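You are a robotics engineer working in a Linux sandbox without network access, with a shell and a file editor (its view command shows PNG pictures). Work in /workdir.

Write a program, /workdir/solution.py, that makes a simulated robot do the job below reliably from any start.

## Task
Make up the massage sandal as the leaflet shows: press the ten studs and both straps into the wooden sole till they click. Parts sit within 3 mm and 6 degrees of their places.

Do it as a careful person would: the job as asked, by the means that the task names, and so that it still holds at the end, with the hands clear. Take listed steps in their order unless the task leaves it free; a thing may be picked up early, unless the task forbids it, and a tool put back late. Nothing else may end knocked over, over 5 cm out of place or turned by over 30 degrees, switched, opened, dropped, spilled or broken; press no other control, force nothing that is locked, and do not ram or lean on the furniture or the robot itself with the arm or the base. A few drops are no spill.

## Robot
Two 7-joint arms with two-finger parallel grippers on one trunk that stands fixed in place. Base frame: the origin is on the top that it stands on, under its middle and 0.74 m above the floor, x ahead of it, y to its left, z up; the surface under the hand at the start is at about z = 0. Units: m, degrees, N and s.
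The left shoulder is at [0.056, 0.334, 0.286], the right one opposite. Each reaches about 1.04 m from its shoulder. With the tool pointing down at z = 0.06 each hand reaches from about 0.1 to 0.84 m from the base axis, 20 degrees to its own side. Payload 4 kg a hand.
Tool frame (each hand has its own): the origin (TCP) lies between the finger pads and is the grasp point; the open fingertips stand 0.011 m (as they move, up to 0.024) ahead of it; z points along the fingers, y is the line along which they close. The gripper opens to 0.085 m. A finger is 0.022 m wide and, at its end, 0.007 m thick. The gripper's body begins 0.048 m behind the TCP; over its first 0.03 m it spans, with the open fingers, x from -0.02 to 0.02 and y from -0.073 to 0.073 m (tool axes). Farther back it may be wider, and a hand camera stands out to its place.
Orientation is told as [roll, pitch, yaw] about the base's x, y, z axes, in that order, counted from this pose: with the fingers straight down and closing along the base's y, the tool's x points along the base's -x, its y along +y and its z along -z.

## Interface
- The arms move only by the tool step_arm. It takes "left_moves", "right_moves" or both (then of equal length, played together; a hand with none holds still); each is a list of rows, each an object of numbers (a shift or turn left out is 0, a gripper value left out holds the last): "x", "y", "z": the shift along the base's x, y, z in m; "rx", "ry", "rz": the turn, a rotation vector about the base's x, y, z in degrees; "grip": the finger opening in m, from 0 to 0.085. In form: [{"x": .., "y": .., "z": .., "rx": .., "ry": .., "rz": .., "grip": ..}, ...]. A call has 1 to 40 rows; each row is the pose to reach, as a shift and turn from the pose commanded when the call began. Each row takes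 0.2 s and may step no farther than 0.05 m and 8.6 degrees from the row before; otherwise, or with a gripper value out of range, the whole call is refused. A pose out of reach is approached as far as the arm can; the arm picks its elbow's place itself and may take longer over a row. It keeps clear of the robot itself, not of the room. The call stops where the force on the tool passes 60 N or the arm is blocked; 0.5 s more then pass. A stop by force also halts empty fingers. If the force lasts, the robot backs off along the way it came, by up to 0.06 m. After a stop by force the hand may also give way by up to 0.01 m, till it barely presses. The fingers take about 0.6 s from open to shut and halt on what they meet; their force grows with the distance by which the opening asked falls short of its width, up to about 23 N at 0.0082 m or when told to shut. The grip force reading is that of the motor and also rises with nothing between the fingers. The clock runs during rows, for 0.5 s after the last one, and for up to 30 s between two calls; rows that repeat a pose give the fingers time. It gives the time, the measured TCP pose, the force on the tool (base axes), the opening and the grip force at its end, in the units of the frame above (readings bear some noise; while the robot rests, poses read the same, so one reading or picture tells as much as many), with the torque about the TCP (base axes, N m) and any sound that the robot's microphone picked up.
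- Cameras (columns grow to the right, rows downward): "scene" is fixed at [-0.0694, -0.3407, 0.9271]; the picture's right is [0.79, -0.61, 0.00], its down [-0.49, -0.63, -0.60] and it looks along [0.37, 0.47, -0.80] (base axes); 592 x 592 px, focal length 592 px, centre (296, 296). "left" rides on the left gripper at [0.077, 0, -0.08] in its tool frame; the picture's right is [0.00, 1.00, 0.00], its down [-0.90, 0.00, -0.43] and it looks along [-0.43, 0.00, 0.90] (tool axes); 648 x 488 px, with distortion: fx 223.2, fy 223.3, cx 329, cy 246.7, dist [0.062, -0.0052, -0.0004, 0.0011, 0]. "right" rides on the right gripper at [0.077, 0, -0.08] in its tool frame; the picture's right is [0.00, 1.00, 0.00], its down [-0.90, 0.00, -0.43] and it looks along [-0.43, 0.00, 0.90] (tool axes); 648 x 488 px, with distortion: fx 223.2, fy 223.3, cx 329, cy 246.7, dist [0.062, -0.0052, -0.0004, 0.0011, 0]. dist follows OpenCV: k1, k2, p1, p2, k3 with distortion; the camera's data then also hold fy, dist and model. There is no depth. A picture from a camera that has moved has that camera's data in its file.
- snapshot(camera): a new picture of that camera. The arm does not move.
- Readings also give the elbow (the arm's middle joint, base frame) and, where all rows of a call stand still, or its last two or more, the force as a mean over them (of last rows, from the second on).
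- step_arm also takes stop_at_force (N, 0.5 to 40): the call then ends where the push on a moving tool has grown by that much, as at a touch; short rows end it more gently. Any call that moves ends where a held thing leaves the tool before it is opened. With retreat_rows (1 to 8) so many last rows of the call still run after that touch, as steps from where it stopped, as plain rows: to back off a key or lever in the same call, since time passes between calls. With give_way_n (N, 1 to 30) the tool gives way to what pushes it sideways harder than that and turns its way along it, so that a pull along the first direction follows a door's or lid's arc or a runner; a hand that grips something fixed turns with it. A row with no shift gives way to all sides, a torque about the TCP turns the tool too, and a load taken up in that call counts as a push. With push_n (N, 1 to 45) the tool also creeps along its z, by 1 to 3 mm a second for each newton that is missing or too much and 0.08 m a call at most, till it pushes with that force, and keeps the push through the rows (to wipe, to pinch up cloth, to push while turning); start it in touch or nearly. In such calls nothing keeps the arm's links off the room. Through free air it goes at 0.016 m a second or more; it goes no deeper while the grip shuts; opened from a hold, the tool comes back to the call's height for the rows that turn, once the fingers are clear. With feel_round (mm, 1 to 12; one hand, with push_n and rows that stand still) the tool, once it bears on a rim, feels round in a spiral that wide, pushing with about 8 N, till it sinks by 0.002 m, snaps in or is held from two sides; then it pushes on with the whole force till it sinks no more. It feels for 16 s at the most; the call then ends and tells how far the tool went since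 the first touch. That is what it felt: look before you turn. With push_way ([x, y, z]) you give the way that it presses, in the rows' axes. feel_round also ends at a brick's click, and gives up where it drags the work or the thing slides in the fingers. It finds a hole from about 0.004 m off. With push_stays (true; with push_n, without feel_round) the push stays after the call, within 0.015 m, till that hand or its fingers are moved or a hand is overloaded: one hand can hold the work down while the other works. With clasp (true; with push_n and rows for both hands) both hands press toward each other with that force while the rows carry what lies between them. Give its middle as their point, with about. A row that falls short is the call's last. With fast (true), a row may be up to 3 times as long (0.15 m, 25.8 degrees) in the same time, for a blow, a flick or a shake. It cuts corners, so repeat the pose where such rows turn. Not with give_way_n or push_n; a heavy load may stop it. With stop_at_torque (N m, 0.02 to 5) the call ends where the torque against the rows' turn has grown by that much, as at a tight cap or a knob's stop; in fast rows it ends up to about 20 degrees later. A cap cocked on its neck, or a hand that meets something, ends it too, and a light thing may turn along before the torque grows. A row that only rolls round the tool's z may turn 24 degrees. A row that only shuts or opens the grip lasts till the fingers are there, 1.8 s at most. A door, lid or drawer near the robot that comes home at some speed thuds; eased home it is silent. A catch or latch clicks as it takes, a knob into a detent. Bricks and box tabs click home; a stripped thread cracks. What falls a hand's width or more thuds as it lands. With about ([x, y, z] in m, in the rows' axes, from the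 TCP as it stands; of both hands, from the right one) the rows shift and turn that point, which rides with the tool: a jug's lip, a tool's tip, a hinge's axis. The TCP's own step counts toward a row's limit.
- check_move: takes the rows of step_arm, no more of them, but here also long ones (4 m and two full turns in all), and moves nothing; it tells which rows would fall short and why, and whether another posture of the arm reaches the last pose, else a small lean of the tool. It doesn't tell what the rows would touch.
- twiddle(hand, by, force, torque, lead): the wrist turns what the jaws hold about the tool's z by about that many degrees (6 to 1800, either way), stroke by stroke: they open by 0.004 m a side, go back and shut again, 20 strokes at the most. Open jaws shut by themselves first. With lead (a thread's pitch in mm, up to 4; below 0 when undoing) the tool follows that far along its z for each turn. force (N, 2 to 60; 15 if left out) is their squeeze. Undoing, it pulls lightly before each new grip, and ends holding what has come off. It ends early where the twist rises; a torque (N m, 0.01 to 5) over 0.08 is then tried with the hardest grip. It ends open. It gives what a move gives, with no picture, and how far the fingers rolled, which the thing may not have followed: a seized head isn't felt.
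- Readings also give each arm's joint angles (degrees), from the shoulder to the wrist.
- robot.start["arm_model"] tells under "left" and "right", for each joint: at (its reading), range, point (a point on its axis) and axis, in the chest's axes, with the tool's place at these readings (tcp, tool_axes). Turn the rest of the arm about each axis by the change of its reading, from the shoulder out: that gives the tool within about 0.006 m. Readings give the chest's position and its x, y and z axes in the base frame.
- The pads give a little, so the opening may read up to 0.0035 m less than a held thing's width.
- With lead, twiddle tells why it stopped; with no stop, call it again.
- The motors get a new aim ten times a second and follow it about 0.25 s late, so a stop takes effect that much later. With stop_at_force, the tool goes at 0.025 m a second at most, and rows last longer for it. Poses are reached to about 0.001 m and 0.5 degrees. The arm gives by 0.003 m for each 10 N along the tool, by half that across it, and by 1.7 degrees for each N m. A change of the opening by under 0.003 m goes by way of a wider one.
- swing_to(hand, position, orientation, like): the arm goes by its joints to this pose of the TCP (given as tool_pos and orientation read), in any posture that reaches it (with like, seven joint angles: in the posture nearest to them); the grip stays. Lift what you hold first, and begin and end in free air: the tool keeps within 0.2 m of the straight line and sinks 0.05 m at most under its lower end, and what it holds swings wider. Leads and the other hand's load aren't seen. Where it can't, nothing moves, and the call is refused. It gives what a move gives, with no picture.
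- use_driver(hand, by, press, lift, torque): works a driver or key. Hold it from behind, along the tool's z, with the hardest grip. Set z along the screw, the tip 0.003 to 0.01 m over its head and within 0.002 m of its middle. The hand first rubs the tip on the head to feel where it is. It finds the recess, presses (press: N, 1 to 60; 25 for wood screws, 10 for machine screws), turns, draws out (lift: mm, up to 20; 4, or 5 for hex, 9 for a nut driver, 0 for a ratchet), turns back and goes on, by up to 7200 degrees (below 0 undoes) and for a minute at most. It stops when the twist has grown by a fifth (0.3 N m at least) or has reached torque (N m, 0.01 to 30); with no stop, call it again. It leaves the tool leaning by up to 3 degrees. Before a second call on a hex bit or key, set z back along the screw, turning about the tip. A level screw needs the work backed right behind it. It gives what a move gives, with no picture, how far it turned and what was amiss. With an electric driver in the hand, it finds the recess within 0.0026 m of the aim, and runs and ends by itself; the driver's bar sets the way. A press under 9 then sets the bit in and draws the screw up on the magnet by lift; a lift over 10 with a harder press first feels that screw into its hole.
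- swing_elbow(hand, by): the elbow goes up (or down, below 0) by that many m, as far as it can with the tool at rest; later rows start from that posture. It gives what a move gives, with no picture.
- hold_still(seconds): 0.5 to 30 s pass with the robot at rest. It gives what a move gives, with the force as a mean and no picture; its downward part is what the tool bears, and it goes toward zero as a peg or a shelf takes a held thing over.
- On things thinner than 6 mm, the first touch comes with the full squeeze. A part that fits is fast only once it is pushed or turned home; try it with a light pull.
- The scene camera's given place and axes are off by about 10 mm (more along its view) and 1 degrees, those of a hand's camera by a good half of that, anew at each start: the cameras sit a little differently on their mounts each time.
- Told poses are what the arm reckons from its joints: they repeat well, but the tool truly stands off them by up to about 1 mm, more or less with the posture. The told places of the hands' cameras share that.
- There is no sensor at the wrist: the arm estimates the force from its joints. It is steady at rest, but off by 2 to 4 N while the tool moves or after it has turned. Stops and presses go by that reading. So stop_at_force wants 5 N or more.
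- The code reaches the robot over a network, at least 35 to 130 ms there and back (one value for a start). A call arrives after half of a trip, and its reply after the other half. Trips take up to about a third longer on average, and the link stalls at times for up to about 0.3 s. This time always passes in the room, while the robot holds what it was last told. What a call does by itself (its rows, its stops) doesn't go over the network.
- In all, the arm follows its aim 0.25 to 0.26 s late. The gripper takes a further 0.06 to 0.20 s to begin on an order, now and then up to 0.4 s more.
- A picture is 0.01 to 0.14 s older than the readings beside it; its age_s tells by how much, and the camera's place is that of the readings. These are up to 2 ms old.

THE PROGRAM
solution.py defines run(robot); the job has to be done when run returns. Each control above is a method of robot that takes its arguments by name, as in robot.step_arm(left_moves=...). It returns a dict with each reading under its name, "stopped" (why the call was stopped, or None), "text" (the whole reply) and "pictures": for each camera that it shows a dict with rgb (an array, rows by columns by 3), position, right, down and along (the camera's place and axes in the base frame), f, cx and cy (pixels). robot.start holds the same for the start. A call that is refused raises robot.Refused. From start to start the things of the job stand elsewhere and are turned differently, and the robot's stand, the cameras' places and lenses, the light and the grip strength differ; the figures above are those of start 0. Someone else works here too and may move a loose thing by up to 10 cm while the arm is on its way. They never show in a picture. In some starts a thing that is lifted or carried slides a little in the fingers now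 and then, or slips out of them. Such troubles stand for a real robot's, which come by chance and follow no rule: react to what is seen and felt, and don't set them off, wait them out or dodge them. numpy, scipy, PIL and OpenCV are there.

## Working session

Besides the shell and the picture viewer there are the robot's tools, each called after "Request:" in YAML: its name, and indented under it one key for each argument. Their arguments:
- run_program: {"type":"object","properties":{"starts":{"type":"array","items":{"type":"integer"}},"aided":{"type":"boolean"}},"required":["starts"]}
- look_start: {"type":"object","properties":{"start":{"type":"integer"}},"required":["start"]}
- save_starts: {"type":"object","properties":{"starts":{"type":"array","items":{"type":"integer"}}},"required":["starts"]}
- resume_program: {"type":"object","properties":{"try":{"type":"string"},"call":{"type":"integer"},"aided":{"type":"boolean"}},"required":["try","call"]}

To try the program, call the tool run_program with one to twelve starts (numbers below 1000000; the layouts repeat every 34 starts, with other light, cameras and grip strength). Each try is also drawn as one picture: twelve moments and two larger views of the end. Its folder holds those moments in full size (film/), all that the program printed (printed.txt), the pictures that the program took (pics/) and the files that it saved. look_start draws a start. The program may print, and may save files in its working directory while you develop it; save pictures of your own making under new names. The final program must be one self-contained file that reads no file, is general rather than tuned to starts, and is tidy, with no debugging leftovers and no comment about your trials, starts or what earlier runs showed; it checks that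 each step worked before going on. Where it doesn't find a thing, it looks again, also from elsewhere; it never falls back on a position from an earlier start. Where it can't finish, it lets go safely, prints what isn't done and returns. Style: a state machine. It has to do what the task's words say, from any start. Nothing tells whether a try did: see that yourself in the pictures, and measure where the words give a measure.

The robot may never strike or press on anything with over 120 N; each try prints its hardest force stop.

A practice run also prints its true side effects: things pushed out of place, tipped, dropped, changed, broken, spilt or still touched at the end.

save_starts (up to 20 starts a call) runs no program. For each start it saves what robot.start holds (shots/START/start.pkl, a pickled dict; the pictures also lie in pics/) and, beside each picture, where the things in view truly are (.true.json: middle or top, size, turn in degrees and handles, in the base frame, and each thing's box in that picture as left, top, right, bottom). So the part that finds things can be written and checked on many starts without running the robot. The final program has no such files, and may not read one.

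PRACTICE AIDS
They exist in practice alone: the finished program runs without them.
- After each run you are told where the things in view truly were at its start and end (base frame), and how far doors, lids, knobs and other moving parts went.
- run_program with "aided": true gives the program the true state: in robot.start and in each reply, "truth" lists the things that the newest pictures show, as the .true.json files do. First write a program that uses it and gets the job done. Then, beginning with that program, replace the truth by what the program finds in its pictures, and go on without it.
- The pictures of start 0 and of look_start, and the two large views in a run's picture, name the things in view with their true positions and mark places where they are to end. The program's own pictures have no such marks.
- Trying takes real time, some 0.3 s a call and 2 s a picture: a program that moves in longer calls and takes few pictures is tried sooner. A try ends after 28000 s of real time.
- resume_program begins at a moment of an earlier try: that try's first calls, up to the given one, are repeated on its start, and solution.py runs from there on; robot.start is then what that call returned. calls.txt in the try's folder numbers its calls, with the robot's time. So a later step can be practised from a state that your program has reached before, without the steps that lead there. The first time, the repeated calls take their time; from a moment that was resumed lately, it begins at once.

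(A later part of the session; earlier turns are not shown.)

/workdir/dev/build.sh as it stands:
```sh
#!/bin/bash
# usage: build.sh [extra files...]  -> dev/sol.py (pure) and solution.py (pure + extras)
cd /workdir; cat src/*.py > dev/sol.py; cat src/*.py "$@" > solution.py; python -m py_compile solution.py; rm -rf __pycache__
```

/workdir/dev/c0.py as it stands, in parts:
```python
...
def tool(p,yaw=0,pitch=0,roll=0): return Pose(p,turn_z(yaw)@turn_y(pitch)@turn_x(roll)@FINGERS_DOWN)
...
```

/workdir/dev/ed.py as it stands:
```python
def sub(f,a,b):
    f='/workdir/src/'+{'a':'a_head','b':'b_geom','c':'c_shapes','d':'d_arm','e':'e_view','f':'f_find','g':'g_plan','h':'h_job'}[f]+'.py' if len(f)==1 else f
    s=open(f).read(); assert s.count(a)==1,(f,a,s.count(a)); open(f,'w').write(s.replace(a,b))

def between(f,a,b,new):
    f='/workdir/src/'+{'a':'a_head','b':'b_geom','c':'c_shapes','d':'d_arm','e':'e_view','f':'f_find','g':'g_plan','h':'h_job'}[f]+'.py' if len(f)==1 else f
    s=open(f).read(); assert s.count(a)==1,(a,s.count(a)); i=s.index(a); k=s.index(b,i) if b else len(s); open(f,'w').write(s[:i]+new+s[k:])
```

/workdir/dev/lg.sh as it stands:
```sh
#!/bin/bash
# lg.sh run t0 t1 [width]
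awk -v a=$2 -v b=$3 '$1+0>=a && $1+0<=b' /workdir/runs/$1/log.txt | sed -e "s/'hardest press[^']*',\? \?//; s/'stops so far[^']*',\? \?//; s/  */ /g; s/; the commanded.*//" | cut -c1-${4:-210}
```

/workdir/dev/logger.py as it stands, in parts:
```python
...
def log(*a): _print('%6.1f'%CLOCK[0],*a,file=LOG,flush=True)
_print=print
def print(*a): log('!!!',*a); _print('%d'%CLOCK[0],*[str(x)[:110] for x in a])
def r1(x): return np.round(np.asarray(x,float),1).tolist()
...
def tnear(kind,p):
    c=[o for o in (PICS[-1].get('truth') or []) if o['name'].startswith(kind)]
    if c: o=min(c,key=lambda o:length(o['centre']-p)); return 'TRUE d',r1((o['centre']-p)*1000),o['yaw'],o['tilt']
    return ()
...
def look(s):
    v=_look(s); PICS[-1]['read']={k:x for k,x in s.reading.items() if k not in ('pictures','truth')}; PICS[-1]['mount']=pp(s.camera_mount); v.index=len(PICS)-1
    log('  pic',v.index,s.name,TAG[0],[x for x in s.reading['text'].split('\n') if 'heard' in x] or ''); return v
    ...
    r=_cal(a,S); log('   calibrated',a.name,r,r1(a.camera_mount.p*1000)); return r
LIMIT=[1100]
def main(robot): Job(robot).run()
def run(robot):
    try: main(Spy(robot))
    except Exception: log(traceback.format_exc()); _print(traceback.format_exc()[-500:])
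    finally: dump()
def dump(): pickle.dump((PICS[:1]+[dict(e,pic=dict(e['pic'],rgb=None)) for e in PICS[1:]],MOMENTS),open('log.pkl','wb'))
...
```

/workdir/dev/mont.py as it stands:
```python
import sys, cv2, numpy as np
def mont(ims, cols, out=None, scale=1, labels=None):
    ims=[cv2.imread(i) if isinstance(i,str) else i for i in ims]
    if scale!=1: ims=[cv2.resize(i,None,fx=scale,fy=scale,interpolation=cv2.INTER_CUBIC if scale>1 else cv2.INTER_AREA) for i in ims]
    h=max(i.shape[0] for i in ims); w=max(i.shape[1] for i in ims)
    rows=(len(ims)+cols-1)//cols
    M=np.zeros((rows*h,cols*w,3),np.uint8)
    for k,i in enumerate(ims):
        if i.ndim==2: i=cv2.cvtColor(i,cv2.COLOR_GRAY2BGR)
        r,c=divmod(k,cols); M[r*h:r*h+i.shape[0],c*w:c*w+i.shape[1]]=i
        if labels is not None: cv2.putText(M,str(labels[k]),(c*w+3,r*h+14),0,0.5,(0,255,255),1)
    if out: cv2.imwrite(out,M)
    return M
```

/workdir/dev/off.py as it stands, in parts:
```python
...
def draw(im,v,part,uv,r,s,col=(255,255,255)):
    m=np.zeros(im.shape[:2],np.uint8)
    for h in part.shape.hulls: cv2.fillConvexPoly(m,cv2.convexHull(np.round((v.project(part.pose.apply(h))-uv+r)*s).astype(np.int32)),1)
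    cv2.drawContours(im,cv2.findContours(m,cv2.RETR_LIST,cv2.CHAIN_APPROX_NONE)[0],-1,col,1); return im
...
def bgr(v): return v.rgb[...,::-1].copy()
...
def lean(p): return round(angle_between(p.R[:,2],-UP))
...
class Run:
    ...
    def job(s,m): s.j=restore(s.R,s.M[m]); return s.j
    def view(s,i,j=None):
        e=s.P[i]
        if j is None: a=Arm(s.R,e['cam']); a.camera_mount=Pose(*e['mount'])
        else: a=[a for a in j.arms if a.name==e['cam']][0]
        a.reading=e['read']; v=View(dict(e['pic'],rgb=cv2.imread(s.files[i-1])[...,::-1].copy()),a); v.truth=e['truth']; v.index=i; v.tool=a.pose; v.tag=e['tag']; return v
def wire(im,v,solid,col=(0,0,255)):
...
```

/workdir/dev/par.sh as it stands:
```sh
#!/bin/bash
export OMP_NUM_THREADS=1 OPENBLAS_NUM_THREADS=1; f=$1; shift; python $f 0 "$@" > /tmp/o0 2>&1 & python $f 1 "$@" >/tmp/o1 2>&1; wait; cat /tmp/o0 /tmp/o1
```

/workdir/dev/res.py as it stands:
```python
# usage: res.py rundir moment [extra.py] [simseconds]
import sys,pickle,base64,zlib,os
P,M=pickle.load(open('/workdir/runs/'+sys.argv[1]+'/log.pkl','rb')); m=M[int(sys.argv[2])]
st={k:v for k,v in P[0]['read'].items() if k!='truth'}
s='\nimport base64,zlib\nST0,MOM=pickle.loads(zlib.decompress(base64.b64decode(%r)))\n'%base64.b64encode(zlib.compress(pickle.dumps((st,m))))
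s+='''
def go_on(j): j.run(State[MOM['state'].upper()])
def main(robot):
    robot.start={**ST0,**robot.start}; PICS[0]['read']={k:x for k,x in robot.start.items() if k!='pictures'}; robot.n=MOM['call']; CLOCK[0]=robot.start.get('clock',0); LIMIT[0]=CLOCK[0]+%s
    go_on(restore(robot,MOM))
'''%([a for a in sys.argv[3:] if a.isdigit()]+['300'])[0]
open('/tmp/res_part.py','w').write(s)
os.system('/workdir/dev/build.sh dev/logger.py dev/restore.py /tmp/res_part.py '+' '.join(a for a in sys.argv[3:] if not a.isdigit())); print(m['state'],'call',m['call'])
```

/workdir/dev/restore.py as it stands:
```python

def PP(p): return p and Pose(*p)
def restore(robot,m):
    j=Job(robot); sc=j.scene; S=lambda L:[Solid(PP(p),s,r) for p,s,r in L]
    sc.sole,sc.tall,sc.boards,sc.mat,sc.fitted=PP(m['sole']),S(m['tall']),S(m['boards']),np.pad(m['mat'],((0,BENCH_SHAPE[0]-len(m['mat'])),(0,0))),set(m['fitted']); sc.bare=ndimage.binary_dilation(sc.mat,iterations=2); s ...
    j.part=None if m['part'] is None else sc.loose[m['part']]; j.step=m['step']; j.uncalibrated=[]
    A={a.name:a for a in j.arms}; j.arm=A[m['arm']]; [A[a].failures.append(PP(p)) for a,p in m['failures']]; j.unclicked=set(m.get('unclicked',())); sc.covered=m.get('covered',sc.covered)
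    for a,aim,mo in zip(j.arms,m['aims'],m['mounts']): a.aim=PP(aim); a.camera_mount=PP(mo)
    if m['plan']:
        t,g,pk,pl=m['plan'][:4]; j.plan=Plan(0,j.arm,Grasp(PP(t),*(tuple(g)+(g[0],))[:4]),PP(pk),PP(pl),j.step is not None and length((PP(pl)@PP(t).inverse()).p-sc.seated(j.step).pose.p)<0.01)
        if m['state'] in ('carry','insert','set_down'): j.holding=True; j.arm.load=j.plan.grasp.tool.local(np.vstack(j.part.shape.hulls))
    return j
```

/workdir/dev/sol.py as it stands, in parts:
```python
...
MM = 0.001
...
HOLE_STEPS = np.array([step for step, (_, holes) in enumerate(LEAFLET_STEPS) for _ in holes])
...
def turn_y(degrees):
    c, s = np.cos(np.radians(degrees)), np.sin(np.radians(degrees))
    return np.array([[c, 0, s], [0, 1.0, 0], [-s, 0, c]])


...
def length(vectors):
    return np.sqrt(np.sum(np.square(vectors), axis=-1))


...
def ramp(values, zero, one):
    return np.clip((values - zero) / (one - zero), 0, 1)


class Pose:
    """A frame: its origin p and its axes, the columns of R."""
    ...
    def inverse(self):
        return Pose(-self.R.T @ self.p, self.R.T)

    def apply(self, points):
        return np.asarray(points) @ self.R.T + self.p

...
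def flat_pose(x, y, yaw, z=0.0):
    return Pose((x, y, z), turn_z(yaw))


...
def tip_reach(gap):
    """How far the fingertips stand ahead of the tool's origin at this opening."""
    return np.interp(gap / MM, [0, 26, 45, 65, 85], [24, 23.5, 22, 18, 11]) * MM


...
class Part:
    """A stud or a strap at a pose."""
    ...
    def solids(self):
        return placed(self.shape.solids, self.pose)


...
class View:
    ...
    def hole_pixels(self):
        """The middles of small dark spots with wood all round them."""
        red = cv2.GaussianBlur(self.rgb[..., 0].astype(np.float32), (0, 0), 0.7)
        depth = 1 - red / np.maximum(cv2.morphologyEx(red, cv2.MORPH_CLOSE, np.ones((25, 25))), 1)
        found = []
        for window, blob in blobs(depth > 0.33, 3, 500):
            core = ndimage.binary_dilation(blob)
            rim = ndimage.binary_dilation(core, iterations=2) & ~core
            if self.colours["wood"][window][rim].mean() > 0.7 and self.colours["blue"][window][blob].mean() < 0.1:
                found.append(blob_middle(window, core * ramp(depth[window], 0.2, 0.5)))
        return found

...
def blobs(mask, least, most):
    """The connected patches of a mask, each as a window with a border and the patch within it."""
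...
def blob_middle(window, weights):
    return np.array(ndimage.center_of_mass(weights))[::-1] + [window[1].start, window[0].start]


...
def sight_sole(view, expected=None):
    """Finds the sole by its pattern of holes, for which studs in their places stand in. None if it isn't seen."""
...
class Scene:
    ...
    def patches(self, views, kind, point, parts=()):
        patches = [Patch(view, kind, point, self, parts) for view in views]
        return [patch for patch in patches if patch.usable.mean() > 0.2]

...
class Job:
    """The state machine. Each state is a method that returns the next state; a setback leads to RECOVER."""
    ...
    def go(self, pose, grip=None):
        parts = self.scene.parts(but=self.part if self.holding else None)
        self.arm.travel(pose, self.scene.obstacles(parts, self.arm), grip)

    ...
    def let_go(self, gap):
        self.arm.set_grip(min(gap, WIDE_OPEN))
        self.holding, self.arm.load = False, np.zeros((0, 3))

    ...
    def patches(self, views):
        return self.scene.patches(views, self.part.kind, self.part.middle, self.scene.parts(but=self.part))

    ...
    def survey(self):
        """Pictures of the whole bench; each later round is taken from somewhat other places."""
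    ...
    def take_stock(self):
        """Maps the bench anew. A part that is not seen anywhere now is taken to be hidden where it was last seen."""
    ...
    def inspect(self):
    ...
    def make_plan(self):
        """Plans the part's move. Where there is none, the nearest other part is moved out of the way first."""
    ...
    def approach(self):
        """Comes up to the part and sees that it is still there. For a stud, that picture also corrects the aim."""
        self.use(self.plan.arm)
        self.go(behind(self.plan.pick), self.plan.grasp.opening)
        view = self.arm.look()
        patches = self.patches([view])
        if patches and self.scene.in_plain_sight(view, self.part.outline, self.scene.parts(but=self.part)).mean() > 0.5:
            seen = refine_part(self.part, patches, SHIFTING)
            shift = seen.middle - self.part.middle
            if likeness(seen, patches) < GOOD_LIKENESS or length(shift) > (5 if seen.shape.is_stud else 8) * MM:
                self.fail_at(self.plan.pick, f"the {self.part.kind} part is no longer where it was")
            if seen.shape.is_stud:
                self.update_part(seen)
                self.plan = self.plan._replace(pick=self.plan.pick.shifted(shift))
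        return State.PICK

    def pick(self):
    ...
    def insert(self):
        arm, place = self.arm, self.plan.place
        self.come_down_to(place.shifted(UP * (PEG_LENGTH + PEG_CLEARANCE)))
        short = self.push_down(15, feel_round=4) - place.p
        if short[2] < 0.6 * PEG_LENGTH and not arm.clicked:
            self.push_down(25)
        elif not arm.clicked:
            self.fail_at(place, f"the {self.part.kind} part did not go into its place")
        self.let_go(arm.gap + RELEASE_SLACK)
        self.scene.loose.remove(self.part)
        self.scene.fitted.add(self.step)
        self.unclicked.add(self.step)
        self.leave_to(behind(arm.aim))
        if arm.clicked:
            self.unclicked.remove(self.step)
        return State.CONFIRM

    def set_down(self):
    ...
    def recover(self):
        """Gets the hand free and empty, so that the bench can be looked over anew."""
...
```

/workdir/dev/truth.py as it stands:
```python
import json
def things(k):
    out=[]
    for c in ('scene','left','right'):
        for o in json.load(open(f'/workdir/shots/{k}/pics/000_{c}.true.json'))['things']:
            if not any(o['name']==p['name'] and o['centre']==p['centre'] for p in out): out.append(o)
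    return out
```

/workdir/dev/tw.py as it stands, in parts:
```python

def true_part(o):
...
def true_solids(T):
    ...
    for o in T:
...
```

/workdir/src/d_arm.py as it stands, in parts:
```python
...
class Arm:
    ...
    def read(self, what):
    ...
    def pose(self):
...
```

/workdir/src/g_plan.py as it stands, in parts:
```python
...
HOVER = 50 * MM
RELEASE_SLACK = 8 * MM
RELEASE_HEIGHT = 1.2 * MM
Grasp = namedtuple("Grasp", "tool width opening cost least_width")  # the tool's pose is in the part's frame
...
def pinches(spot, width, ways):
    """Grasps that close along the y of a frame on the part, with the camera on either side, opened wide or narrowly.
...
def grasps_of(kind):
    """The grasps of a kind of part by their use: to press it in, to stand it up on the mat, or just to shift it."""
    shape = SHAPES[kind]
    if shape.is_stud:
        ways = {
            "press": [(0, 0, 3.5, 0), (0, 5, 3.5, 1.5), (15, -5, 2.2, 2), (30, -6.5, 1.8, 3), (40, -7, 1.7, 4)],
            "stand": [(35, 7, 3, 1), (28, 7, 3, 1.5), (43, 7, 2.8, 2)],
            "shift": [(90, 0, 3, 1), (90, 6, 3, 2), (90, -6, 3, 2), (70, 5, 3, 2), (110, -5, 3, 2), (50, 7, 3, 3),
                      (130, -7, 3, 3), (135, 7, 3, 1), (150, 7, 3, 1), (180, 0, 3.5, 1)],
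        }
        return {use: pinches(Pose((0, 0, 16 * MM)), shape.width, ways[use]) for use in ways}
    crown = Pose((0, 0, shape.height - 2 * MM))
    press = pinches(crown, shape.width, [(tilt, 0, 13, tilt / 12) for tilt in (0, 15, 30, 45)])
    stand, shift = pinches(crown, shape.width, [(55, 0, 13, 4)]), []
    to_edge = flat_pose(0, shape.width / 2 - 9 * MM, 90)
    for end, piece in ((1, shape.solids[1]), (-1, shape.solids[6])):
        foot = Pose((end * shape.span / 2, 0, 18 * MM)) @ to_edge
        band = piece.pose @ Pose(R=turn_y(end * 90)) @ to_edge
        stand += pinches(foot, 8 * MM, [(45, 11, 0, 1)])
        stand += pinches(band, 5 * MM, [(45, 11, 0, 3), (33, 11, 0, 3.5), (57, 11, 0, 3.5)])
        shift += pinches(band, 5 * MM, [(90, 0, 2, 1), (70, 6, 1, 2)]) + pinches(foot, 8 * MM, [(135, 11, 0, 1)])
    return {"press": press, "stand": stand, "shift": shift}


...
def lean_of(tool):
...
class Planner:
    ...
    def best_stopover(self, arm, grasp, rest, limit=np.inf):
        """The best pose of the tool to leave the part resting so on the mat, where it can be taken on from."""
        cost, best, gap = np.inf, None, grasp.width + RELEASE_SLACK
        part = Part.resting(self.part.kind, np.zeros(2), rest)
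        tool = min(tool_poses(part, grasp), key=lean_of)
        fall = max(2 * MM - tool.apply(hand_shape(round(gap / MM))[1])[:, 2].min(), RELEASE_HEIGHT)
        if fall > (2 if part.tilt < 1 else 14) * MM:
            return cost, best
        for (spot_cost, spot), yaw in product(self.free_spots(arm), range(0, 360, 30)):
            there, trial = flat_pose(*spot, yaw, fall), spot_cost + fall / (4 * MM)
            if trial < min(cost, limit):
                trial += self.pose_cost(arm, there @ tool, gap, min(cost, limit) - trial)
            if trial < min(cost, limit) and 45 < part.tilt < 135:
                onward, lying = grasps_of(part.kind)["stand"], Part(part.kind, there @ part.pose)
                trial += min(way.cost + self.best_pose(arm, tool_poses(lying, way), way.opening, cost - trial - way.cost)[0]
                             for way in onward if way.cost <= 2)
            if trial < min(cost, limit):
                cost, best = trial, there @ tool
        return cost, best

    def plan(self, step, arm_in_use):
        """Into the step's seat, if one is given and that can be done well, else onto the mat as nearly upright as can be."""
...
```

```bash
cd /workdir && cat > /tmp/t.py <<'EOF'
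exec(open('/workdir/dev/off.py').read())
R=Run('016_start24'); j=R.job(107); v=R.view(106,j); s=sight_sole(v,j.scene.sole)
print(s.holes,s.filled,j.scene.fitted)
im=cv2.resize(bgr(v),None,fx=2,fy=2,interpolation=cv2.INTER_CUBIC)
for h,p,f in zip(s.holes,s.pixels,s.filled): cv2.circle(im,tuple(np.round(p*2).astype(int).tolist()),3,(0,255,0) if f else (255,0,255),-1); cv2.putText(im,str(h),tuple(np.round(p*2+6).astype(int).tolist()),0,0.5,(255,255,255))
cv2.imwrite('v/a.png',im[150:900,300:1000])
EOF
python /tmp/t.py
```

```text
[ 0  1  2  3  4  5  7  8 10 11 12 13] [ True  True  True  True  True  True False False False False False False] {0, 1, 2, 3, 4, 5, 6, 7}
```

View /workdir/v/a.png

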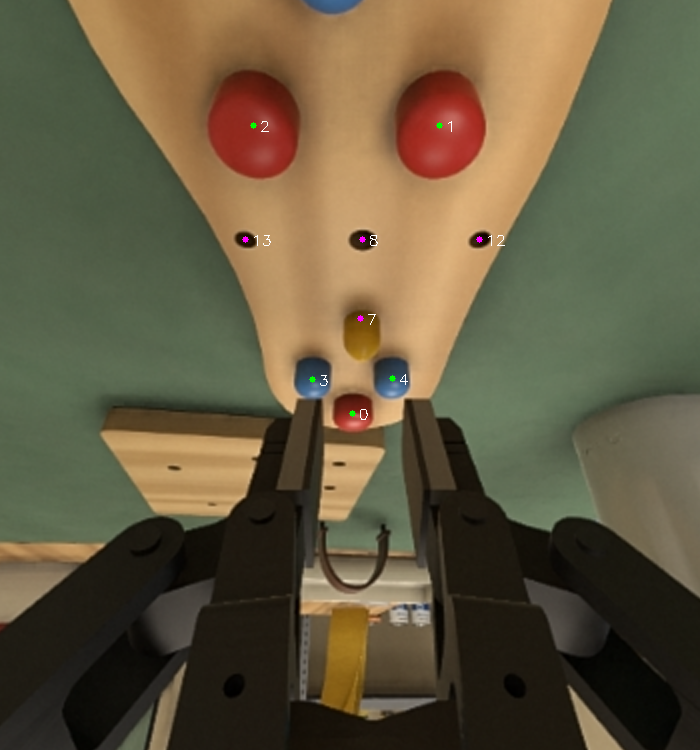

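```bash
cd /workdir && cat > /tmp/t.py <<'EOF'
exec(open('/workdir/dev/off.py').read())
def stats(self):
    red = cv2.GaussianBlur(self.rgb[..., 0].astype(np.float32), (0, 0), 0.7)
    depth = 1 - red / np.maximum(cv2.morphologyEx(red, cv2.MORPH_CLOSE, np.ones((25, 25))), 1); out=[]
    for window, blob in blobs(depth > 0.33, 3, 500):
        core = ndimage.binary_dilation(blob); rim = ndimage.binary_dilation(core, iterations=2) & ~core
        out.append((*blob_middle(window, core * ramp(depth[window], 0.2, 0.5)),self.colours['yellow'][window][rim].mean(),depth[window][blob].max(),blob.sum()))
    return np.array(out)
names=[os.path.basename(os.path.dirname(f)) for f in sorted(glob.glob('runs/01[036]_*/log.pkl'))]
for n in names[int(sys.argv[1])::2]:
    R=Run(n); good=[]; bad=[]; miss=0; ymiss=0; yn=0
    for m,M in enumerate(R.M[:-1]):
        if M['state'] in('confirm','carry') and R.M[m+1]['pic']>M['pic']:
            j=R.job(m); v=R.view(M['pic'],j); s=sight_sole(v,j.scene.sole)
            if not s: miss+=1; continue
            S=stats(v)
            for h,p,f in zip(s.holes,s.pixels,s.filled):
                if not f: (bad if HOLE_STEPS[h] in j.scene.fitted else good).append(np.r_[S[length(S[:,:2]-p).argmin(),2:],h])
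    good=np.array(good); print(n,'miss',miss,len(good),'rim yellow pct',np.percentile(good[:,0],[50,90,99,100]),'depth',np.percentile(good[:,1],[0,1,10,50]),'BAD',np.round(bad,2).tolist(),flush=True)
EOF
dev/par.sh /tmp/t.py
```

```text
010_start2 miss 0 151 rim yellow pct [0.   0.   0.   0.23] depth [0.39 0.6  0.76 0.84] BAD []
010_start32 miss 0 146 rim yellow pct [0. 0. 0. 0.] depth [0.69 0.74 0.77 0.85] BAD []
013_start15 miss 0 165 rim yellow pct [0.   0.   0.   0.07] depth [0.7  0.73 0.81 0.87] BAD []
013_start19 miss 0 158 rim yellow pct [0. 0. 0. 0.] depth [0.69 0.72 0.78 0.86] BAD []
013_start31 miss 0 134 rim yellow pct [0. 0. 0. 0.] depth [0.69 0.75 0.79 0.86] BAD []
016_start11 miss 0 159 rim yellow pct [0. 0. 0. 0.] depth [0.73 0.76 0.81 0.88] BAD []
016_start24 miss 0 142 rim yellow pct [0. 0. 0. 0.] depth [0.64 0.7  0.77 0.86] BAD [[0.27, 0.55, 199.0, 7.0]]
010_start27 miss 0 153 rim yellow pct [0. 0. 0. 0.] depth [0.7  0.71 0.76 0.83] BAD []
010_start6 miss 0 149 rim yellow pct [0. 0. 0. 0.] depth [0.71 0.72 0.77 0.86] BAD []
013_start17 miss 0 163 rim yellow pct [0. 0. 0. 0.] depth [0.47 0.75 0.78 0.87] BAD []
013_start30 miss 0 110 rim yellow pct [0. 0. 0. 0.] depth [0.72 0.72 0.77 0.86] BAD []
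016_start0 miss 0 152 rim yellow pct [0. 0. 0. 0.] depth [0.7  0.71 0.74 0.81] BAD []
016_start19 miss 0 157 rim yellow pct [0. 0. 0. 0.] depth [0.69 0.72 0.8  0.87] BAD []
016_start30 miss 0 148 rim yellow pct [0. 0. 0. 0.] depth [0.69 0.72 0.77 0.86] BAD []
```

```bash
cd /workdir && cat > /tmp/e.py <<'EOF'
exec(open('dev/ed.py').read())
sub('e','''            if self.colours["wood"][window][rim].mean() > 0.7 and self.colours["blue"][window][blob].mean() < 0.1:
''','''            wood, blue, yellow = (self.colours[colour][window] for colour in ("wood", "blue", "yellow"))
            if wood[rim].mean() > 0.7 and blue[blob].mean() < 0.1 and yellow[rim].mean() < 0.1:
''')
sub('/workdir/dev/logger.py',"    finally: dump()","    finally: dump(); import resource; _print('rss %d MB cpu %d'%(resource.getrusage(0).ru_maxrss/1024,time.process_time()))")
sub('/workdir/dev/logger.py',"LIMIT=[1100]","LIMIT=[1800]")
EOF
python /tmp/e.py; cat > dev/e7.py <<'EOF'
def tr(j,w):
    j.arm.look(); h=Part(j.part.kind,j.arm.pose@j.plan.grasp.tool.inverse())
    _print(w,*tnear(h.kind,h.middle),'expect tilt %.0f floor %.1f'%(h.tilt,h.floor*1000),[(o['foot_top_z']) for o in PICS[-1]['truth'] if h.kind in o['name']],r1(j.arm.gap*1000))
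_lg=Job.let_go
def lg(j,g): tr(j,'before'); _lg(j,g); tr(j,'after')
Job.let_go=lg
_ch=Job.check_hold
def ch(j): tr(j,'check'); _ch(j)
Job.check_hold=ch
def go_on(j):
    j.pick(); j.set_down(); tr(j,'left')
EOF
python dev/res.py 016_start19 107 dev/e7.py
```

```text
pick call 364
```

Request:
resume_program:
  try: "016_start19"
  call: 364
  aided: true

```text
start 19: the program ran to its end; ended at 828 s after 22 calls; force stops 0; side effects: none; picture: runs/017_start19/film.png
truly, at the start (base frame, m): wooden sole middle [0.33, 0.172, 0.014], turned -93.0 degrees; red massage stud middle [0.19, 0.105, 0.012], turned 61.0 degrees; blue massage stud middle [0.206, 0.442, 0.012], turned -150.0 degrees; blue massage stud middle [0.203, -0.112, 0.012], turned 175.0 degrees; yellow massage stud middle [0.426, 0.356, 0.014], turned -10.0 degrees; yellow massage stud middle [0.422, 0.15, 0.014], turned -150.0 degrees; red massage stud middle [0.18, 0.6, 0.012], turned -63.0 degrees; blue massage stud middle [0.443, -0.088, 0.012], turned -15.0 degrees; yellow massage stud middle [0.201, -0.05, 0.014], turned -80.0 degrees; blue massage stud middle [0.215, 0.241, 0.012], turned 29.0 degrees; brown instep strap middle [0.494, 0.424, 0.035], turned 160.0 degrees; black toe strap middle [0.374, -0.219, 0.028], turned 98.0 degrees; sandal parts board middle [0.323, 0.455, 0.009], turned -90.0 degrees; sandal parts board middle [0.323, -0.095, 0.009], turned -90.0 degrees; sandal leaflet middle [0.605, 0.146, 0.133], turned -89.0 degrees; upturned shoe middle [0.478, -0.33, 0.08], turned -90.0 degrees
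truly, at the end (base frame, m): wooden sole middle [0.331, 0.172, 0.014], turned -93.0 degrees; red massage stud middle [0.307, 0.135, 0.03], turned 58.0 degrees; blue massage stud middle [0.318, 0.245, 0.03], turned -156.0 degrees; blue massage stud middle [0.328, 0.103, 0.03], turned -60.0 degrees; yellow massage stud middle [0.326, 0.172, 0.032], turned -56.0 degrees; yellow massage stud middle [0.345, 0.064, 0.032], turned -123.0 degrees; red massage stud middle [0.349, 0.133, 0.03], turned -96.0 degrees; red massage stud middle [0.336, 0.278, 0.03], turned 165.0 degrees; blue massage stud middle [0.312, 0.071, 0.03], turned 41.0 degrees; yellow massage stud middle [0.329, 0.212, 0.032], turned -13.0 degrees; blue massage stud middle [0.352, 0.243, 0.03], turned -30.0 degrees; brown instep strap middle [0.494, 0.424, 0.035], turned 160.0 degrees; black toe strap middle [0.576, 0.563, 0.013], turned -35.0 degrees; sandal parts board middle [0.323, 0.455, 0.009], turned -90.0 degrees
check TRUE d [2.9, 0.8, 2.2] 98.0 7 expect tilt 0 floor 2.0 [[-0.001, 0.066]] 5.2
check TRUE d [2.4, 1.0, 2.6] 98.0 8 expect tilt 0 floor 49.8 [[0.046, 0.114]] 4.9
check TRUE d [0.8, 2.5, 2.1] 151.0 9 expect tilt 0 floor 51.2 [[0.047, 0.116]] 4.9
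before TRUE d [0.6, 1.7, 2.4] 151.0 8 expect tilt 0 floor 3.0 [[-0.001, 0.068]] 4.9
after TRUE d [11.2, -9.6, -17.8] -35.0 90 expect tilt 0 floor 3.2 [[0.0, 0.026]] 12.8
left TRUE d [22.8, -45.6, -51.0] -35.0 90 expect tilt 0 floor 36.4 [[0.0, 0.026]] 12.8
rss 138 MB cpu 1
```

```bash
cd /workdir && cat > /tmp/e.py <<'EOF'
exec(open('dev/ed.py').read())
between('g','    to_edge = flat_pose','    return {"press": press','''    to_edge = flat_pose(0, shape.width / 2, 90)
    for end, piece in ((1, shape.solids[1]), (-1, shape.solids[6])):
        foot = Pose((end * shape.span / 2, -9 * MM, 18 * MM)) @ to_edge
        band = piece.pose @ Pose(R=turn_y(end * 90)) @ to_edge
        stand += pinches(foot, 8 * MM, [(45, 11, 0, 1)])
        stand += pinches(band, 5 * MM, [(45, 5.7, 5.3, 3), (33, 6.5, 6.9, 3.5), (57, 4.1, 4.5, 3.5)])
        shift += pinches(band, 5 * MM, [(90, 0, 11, 1), (70, 3, 9.5, 2)]) + pinches(foot, 8 * MM, [(135, 11, 0, 1)])
''')
sub('g','RELEASE_SLACK = 8 * MM\n','RELEASE_SLACK, SET_DOWN_SLACK = 8 * MM, 16 * MM\n')
sub('g','cost, best, gap = np.inf, None, grasp.width + RELEASE_SLACK','cost, best, gap = np.inf, None, grasp.width + SET_DOWN_SLACK')
sub('h','''        self.let_go(arm.gap + RELEASE_SLACK)
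        self.update_part''','''        self.let_go(arm.gap + SET_DOWN_SLACK)
        self.update_part''')
sub('/workdir/dev/e7.py','j.pick();','j.make_plan(); j.approach(); j.pick();')
EOF
python /tmp/e.py; cat > /tmp/t.py <<'EOF'
exec(open('/workdir/dev/off.py').read())
for g in grasps_of('black')['stand'][4:]+grasps_of('black')['shift']:
    if g.opening-g.width>0.01:
        c=g.tool.apply([[0.011,0,tip_reach(g.width)],[-0.011,0,tip_reach(g.width)]]); print(round(g.width*1000),lean(g.tool),r1(c[c[:,1].argmin()]*1000))
EOF
python /tmp/t.py | awk 'NR%2'; python dev/res.py 016_start19 107 dev/e7.py
```

```text
8 45 [42.8, 4.0, 18.0]
5 56 [34.9, 5.5, 36.2]
5 48 [36.9, 5.5, 33.5]
5 64 [32.9, 5.5, 38.8]
8 45 [-42.8, 4.0, 18.0]
5 56 [-34.9, 5.5, 36.2]
5 48 [-36.9, 5.5, 33.5]
5 64 [-32.9, 5.5, 38.8]
5 90 [28.2, 2.0, 44.9]
5 74 [32.3, 1.3, 39.5]
8 135 [42.8, -11.6, 2.4]
5 90 [-28.2, 2.0, 44.9]
5 74 [-32.3, 1.3, 39.5]
8 135 [-42.8, -11.6, 2.4]
pick call 364
```

Request:
resume_program:
  try: "016_start19"
  call: 364
  aided: true

```text
start 19: the program ran to its end; ended at 819 s after 10 calls; force stops 0; side effects: none; picture: runs/018_start19/film.png
truly, at the start (base frame, m): wooden sole middle [0.33, 0.172, 0.014], turned -93.0 degrees; red massage stud middle [0.19, 0.105, 0.012], turned 61.0 degrees; blue massage stud middle [0.206, 0.442, 0.012], turned -150.0 degrees; blue massage stud middle [0.203, -0.112, 0.012], turned 175.0 degrees; yellow massage stud middle [0.426, 0.356, 0.014], turned -10.0 degrees; yellow massage stud middle [0.422, 0.15, 0.014], turned -150.0 degrees; red massage stud middle [0.18, 0.6, 0.012], turned -63.0 degrees; blue massage stud middle [0.443, -0.088, 0.012], turned -15.0 degrees; yellow massage stud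 middle [0.201, -0.05, 0.014], turned -80.0 degrees; blue massage stud middle [0.215, 0.241, 0.012], turned 29.0 degrees; brown instep strap middle [0.494, 0.424, 0.035], turned 160.0 degrees; black toe strap middle [0.374, -0.219, 0.028], turned 98.0 degrees; sandal parts board middle [0.323, 0.455, 0.009], turned -90.0 degrees; sandal parts board middle [0.323, -0.095, 0.009], turned -90.0 degrees; sandal leaflet middle [0.605, 0.146, 0.133], turned -89.0 degrees; upturned shoe middle [0.478, -0.33, 0.08], turned -90.0 degrees
truly, at the end (base frame, m): wooden sole middle [0.331, 0.172, 0.014], turned -93.0 degrees; red massage stud middle [0.307, 0.135, 0.03], turned 58.0 degrees; blue massage stud middle [0.318, 0.245, 0.03], turned -156.0 degrees; blue massage stud middle [0.328, 0.103, 0.03], turned -60.0 degrees; yellow massage stud middle [0.326, 0.172, 0.032], turned -56.0 degrees; yellow massage stud middle [0.345, 0.064, 0.032], turned -123.0 degrees; red massage stud middle [0.349, 0.133, 0.03], turned -96.0 degrees; red massage stud middle [0.336, 0.278, 0.03], turned 165.0 degrees; blue massage stud middle [0.312, 0.071, 0.03], turned 41.0 degrees; yellow massage stud middle [0.329, 0.212, 0.032], turned -13.0 degrees; blue massage stud middle [0.352, 0.243, 0.03], turned -30.0 degrees; brown instep strap middle [0.494, 0.424, 0.035], turned 160.0 degrees; black toe strap middle [0.684, 0.529, 0.014], turned -79.0 degrees; sandal parts board middle [0.323, 0.455, 0.009], turned -90.0 degrees; sandal leaflet middle [0.605, 0.146, 0.133], turned -89.0 degrees
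check TRUE d [2.3, -0.6, -0.4] 99.0 1 expect tilt 0 floor 0.6 [[0.0, 0.056]] 4.9
check TRUE d [2.4, 0.8, -0.4] 99.0 1 expect tilt 0 floor 49.8 [[0.049, 0.105]] 4.3
check TRUE d [121.1, -43.0, -65.1] -85.0 91 expect tilt 0 floor 51.6 [[-0.001, 0.029]] 0.0
e "solution.py", line 1821, in ch
    def ch(j): tr(j,'check'); _ch(j)
                              ~~~^^^
  File "solution.py", line 1400, in check_hold
    self.fail_at(self.plan.pick, f"the {self.part.kind} part is not in the fingers as it should be")
    ~~~~~~~~~~~~^^^^^^^^^^^^^^^^^^^^^^^^^^^^^^^^^^^^^^^^^^^^^^^^^^^^^^^^^^^^^^^^^^^^^^^^^^^^^^^^^^^^
  File "solution.py", line 1389, in fail_at
    raise Setback(reason)
<run_path>.Setback: the black part is not in the fingers as it should be

rss 166 MB cpu 1
```

```bash
cd /workdir && dev/lg.sh 018_start19 0 2000 200 | grep -E '#|plan|route' | head -12; grep -E '== (inspect|make_plan)' runs/016_start30/log.txt | tail -4; cat > dev/e9.py <<'EOF'
def tr(j,w):
    j.arm.look(); h=Part(j.part.kind,j.arm.pose@j.plan.grasp.tool.inverse())
    _print('  ',w,*tnear(h.kind,h.middle)[1:],'exp %.0f'%(h.tilt),r1(j.arm.gap*1000))
_lg=Job.let_go
def lg(j,g): tr(j,'before'); _lg(j,g); tr(j,'after')
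Job.let_go=lg
_go=grasps_of; N=[0]
def grasps_of(k):
    g=_go(k); band=[x for x in g['stand'] if x.width<0.006 and x.opening>0.015]
    pick=[x for i,x in enumerate(band) if i//2%3==N[0]%3]
    return dict(press=[],stand=[x._replace(cost=0) for x in pick]+[x._replace(cost=9) for x in band],shift=g['shift'])
def go_on(j):
    for n in range(8):
        N[0]=n; j.part=[p for p in j.scene.loose if p.kind==('black','brown')[n//4]][0]; j.in_the_way=True
        try:
            j.inspect(); j.make_plan(); _print(j.part.kind,'tilt %.0f a%.0f'%(j.part.tilt,lean_of(j.plan.grasp.tool))); j.approach(); j.pick()
            j.go(j.arm.parking); j.set_down()
        except Setback as e:
            _print('SETBACK',e); j.holding=False; j.arm.load=np.zeros((0,3)); j.recover(); j.survey(); j.take_stock()
EOF
python dev/res.py 016_start30 $(grep -E '== inspect' runs/016_start30/log.txt | tail -2 | head -1 | sed 's/.* m//; s/ .*//') dev/e9.py 1200
```

```text
 796.8 == make_plan m0 10
 796.8 plan left c16.6 w5/18 a48 lean 48>48 [536.3, 543.7, 45.8] cpu 0.8
 798.8 #365 l 3 [364.4, -164.2, 77.8] err [0.4, -0.2, 0.5] 0.2 F [0.4, -0.9, 1.7] gap 18.4 j3 -12 
 802.0 #367 l 3 [342.3, -194.4, 44.6] err [0.2, 0.5, -0.0] 0.3 F [0.0, -0.2, -0.6] gap 18.4 j3 -14 stop_a=10 
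 803.1 #368 l 1 [342.3, -194.4, 44.6] err [0.1, 0.2, 1.0] 0.4 F [-0.3, -0.5, 1.9] gap 4.9 j3 -14 
 805.0 #370 l 5 [342.3, -194.4, 94.6] err [-0.1, -0.3, 0.1] 0.2 F [1.8, 0.3, -1.1] gap 4.3 j3 -14 
 805.0 route l [342.3, -194.4, 94.6] -> [536.3, 543.7, 95.8] [[342.0, -194.0, 225.0], [425.0, 494.0, 380.0]] cpu 0.3
 813.1 #372 l 34 [488.5, 367.9, 342.2] err [0.1, 0.3, 0.7] 0.3 F [-0.3, 0.2, -2.5] gap 4.3 j3 6 
 818.4 #373 l 24 [536.3, 543.7, 95.8] err [-0.2, 0.0, 0.4] 0.2 F [0.7, 0.3, -1.7] gap 0.0 j3 15 
 j.make_plan(); j.approach(); j.pick(); j.set_down(); tr(j,'left')
 self.fail_at(self.plan.pick, f"the {self.part.kind} part is not in the fingers as it should be")
 983.8 == inspect m126 10
1008.9 == make_plan m127 10
1039.6 == inspect m134 11
1050.8 == make_plan m135 11
inspect call 473
```

Request:
resume_program:
  try: "016_start30"
  call: 473
  aided: true

```text
start 30: the program ran to its end; ended at 1504 s after 265 calls; force stops 0; side effects: none; picture: runs/019_start30/film.png
truly, at the start (base frame, m): wooden sole middle [0.281, 0.193, 0.014], turned -109.0 degrees; red massage stud middle [0.427, 0.025, 0.012], turned 90.0 degrees; blue massage stud middle [0.423, 0.224, 0.012], turned 136.0 degrees; blue massage stud middle [0.373, 0.004, 0.02], turned 170.0 degrees; yellow massage stud middle [0.194, 0.456, 0.014], turned 162.0 degrees; yellow massage stud middle [0.095, -0.005, 0.014], turned -72.0 degrees; red massage stud middle [0.417, 0.457, 0.02], turned 64.0 degrees; red massage stud middle [0.194, 0.392, 0.012], turned -9.0 degrees; blue massage stud middle [0.442, 0.076, 0.012], turned -82.0 degrees; yellow massage stud middle [0.43, 0.134, 0.014], turned 61.0 degrees; blue massage stud middle [0.064, 0.437, 0.012],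 turned 146.0 degrees; brown instep strap middle [0.318, 0.594, 0.035], turned -93.0 degrees; black toe strap middle [0.205, -0.157, 0.028], turned 180.0 degrees; sandal parts board middle [0.323, 0.455, 0.009], turned -90.0 degrees; sandal parts board middle [0.323, -0.095, 0.009], turned -90.0 degrees; sandal leaflet middle [0.603, 0.147, 0.133], turned -99.0 degrees
truly, at the end (base frame, m): wooden sole middle [0.28, 0.192, 0.014], turned -109.0 degrees; blue massage stud middle [0.287, 0.266, 0.03], turned -179.0 degrees; yellow massage stud middle [0.289, 0.232, 0.032], turned 116.0 degrees; red massage stud middle [0.314, 0.293, 0.03], turned -7.0 degrees; yellow massage stud middle [0.275, 0.194, 0.032], turned 5.0 degrees; blue massage stud middle [0.319, 0.255, 0.03], turned -23.0 degrees; brown instep strap middle [0.159, 0.616, 0.035], turned -117.0 degrees; black toe strap middle [0.534, 0.536, 0.028], turned -63.0 degrees; sandal parts board middle [0.323, 0.455, 0.009], turned -90.0 degrees; cream tray middle [0.183, 0.935, 0.018], turned -90.0 degrees
black tilt 0 a48
   before [-1.4, 3.5, -0.8] -93.0 3 exp 0 5.2
   after [-3.2, -28.7, -15.7] 88.0 90 exp 0 20.8
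black tilt 90 a64
   before [0.4, -1.7, -0.4] 60.0 4 exp 1 4.7
   after [-2.6, -7.6, -3.3] 59.0 12 exp 1 20.8
black tilt 90 a64
   before [0.7, 1.6, -0.4] -59.0 2 exp 0 4.7
   after [0.9, 1.4, -1.0] -59.0 1 exp 0 20.8
black tilt 0 a56
   before [-2.3, 0.8, -0.2] -63.0 1 exp 0 4.7
   after [-2.2, -0.1, -0.0] -63.0 3 exp 0 20.8
brown tilt 0 a40
   before [0.3, 2.2, -0.7] -3.0 0 exp 0 4.4
   after [1.3, 2.3, -0.7] -3.0 0 exp 0 20.0
brown tilt 0 a60
SETBACK the brown part is no longer where it was
   before [-40.5, 15.1, -25.0] -3.0 0 exp 0 18.5
   after [-40.5, 15.1, -24.9] -3.0 0 exp 0 18.5
brown tilt 0 a50
SETBACK the brown part is no longer where it was
   before [-33.9, -12.1, -32.8] -3.0 0 exp 0 18.5
   after [-33.9, -12.0, -32.7] -3.0 0 exp 0 18.5
brown tilt 0 a40
   before [1.6, -0.7, -0.7] -117.0 0 exp 0 4.7
   after [1.7, -0.3, 0.7] -117.0 0 exp 0 20.8
rss 411 MB cpu 55
```

```bash
cd /workdir && grep -E 'approach|likeness' runs/019_start30/log.txt | grep -v == | tail -14| cut -c1-150; cat > /tmp/t.py <<'EOF'
exec(open('/workdir/dev/off.py').read())
R=Run('019_start30'); ims=[]
for m,M in enumerate(R.M):
    if M['state']=='approach' and R.M[m+1]['state']=='recover':
        j=R.job(m); v=R.view(M['pic'],j); im=bgr(v)
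        for s in j.part.solids: wire(im,v,s)
        P=j.patches([v])[0]; t=np.dstack([P.seen,P.draw(j.part),1-P.usable])*255
        im[:192,:192]=cv2.resize(t,None,fx=3,fy=3); ims.append(im)
cv2.imwrite('v/a.png',np.hstack(ims))
EOF
python /tmp/t.py
```

```text
1181.6   pic 22 left approach 
1181.6    likeness 0.59 1 black [538.6, 536.5, 27.5] tilt 0 az 0 yaw 31 floor 0.0
1225.6    likeness 0.93 3 
1230.4   pic 28 left approach 
1230.4    likeness 0.61 1 brown [317.6, 596.4, 35.2] tilt 0 az 0 yaw -2 floor -0.0
1267.8    likeness 0.92 3 
1273.1   pic 34 left approach 
1273.1    likeness 0.49 1 brown [153.8, 621.9, 35.2] tilt 0 az 0 yaw 86 floor 0.0
1366.9    likeness 0.92 3 
1373.4   pic 52 left approach 
1373.4    likeness 0.37 1 brown [156.7, 622.9, 35.2] tilt 0 az 0 yaw 86 floor 0.0
1464.6    likeness 0.92 3 
1471.8   pic 70 left approach 
1471.8    likeness 0.65 1 brown [162.3, 621.9, 35.2] tilt 0 az 0 yaw 86 floor 0.0
```

View /workdir/v/a.png

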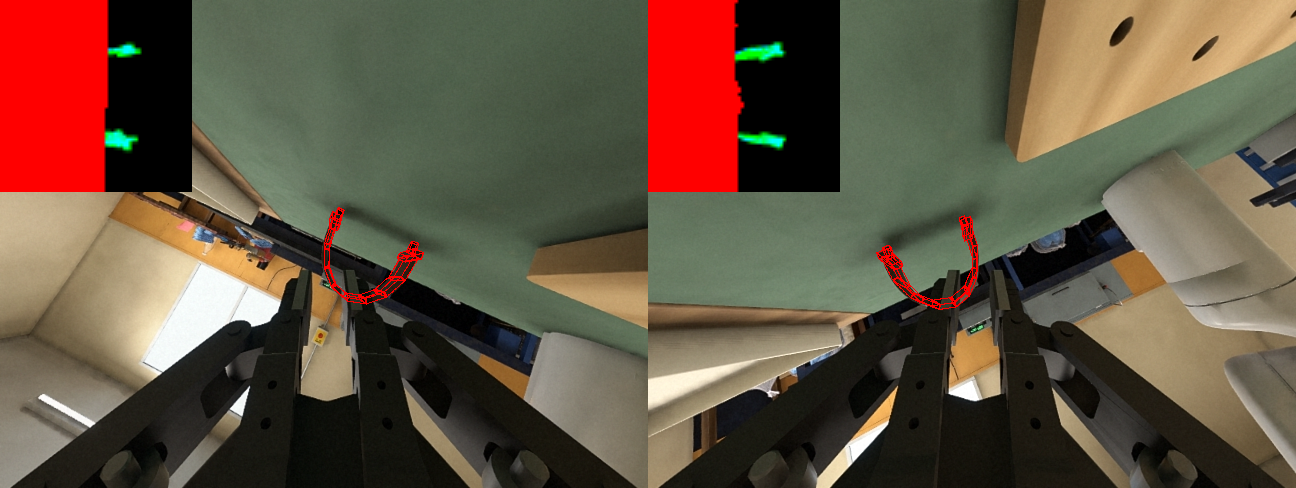

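```bash
cd /workdir && free -m; cat /sys/fs/cgroup/memory.max /sys/fs/cgroup/memory.events 2>/dev/null; cat > /tmp/e.py <<'EOF'
exec(open('dev/ed.py').read())
sub('h','''        patches = self.patches([view])
        if patches and self''','''        patches = [patch for patch in self.patches([view]) if patch.draw(self.part).mean() > 0.03]
        if patches and self''')
EOF
python /tmp/e.py; dev/build.sh dev/logger.py
```

```text
               total        used        free      shared  buff/cache   available
Mem:            3984         358        3497          13         359        3626
Swap:              0           0           0
```

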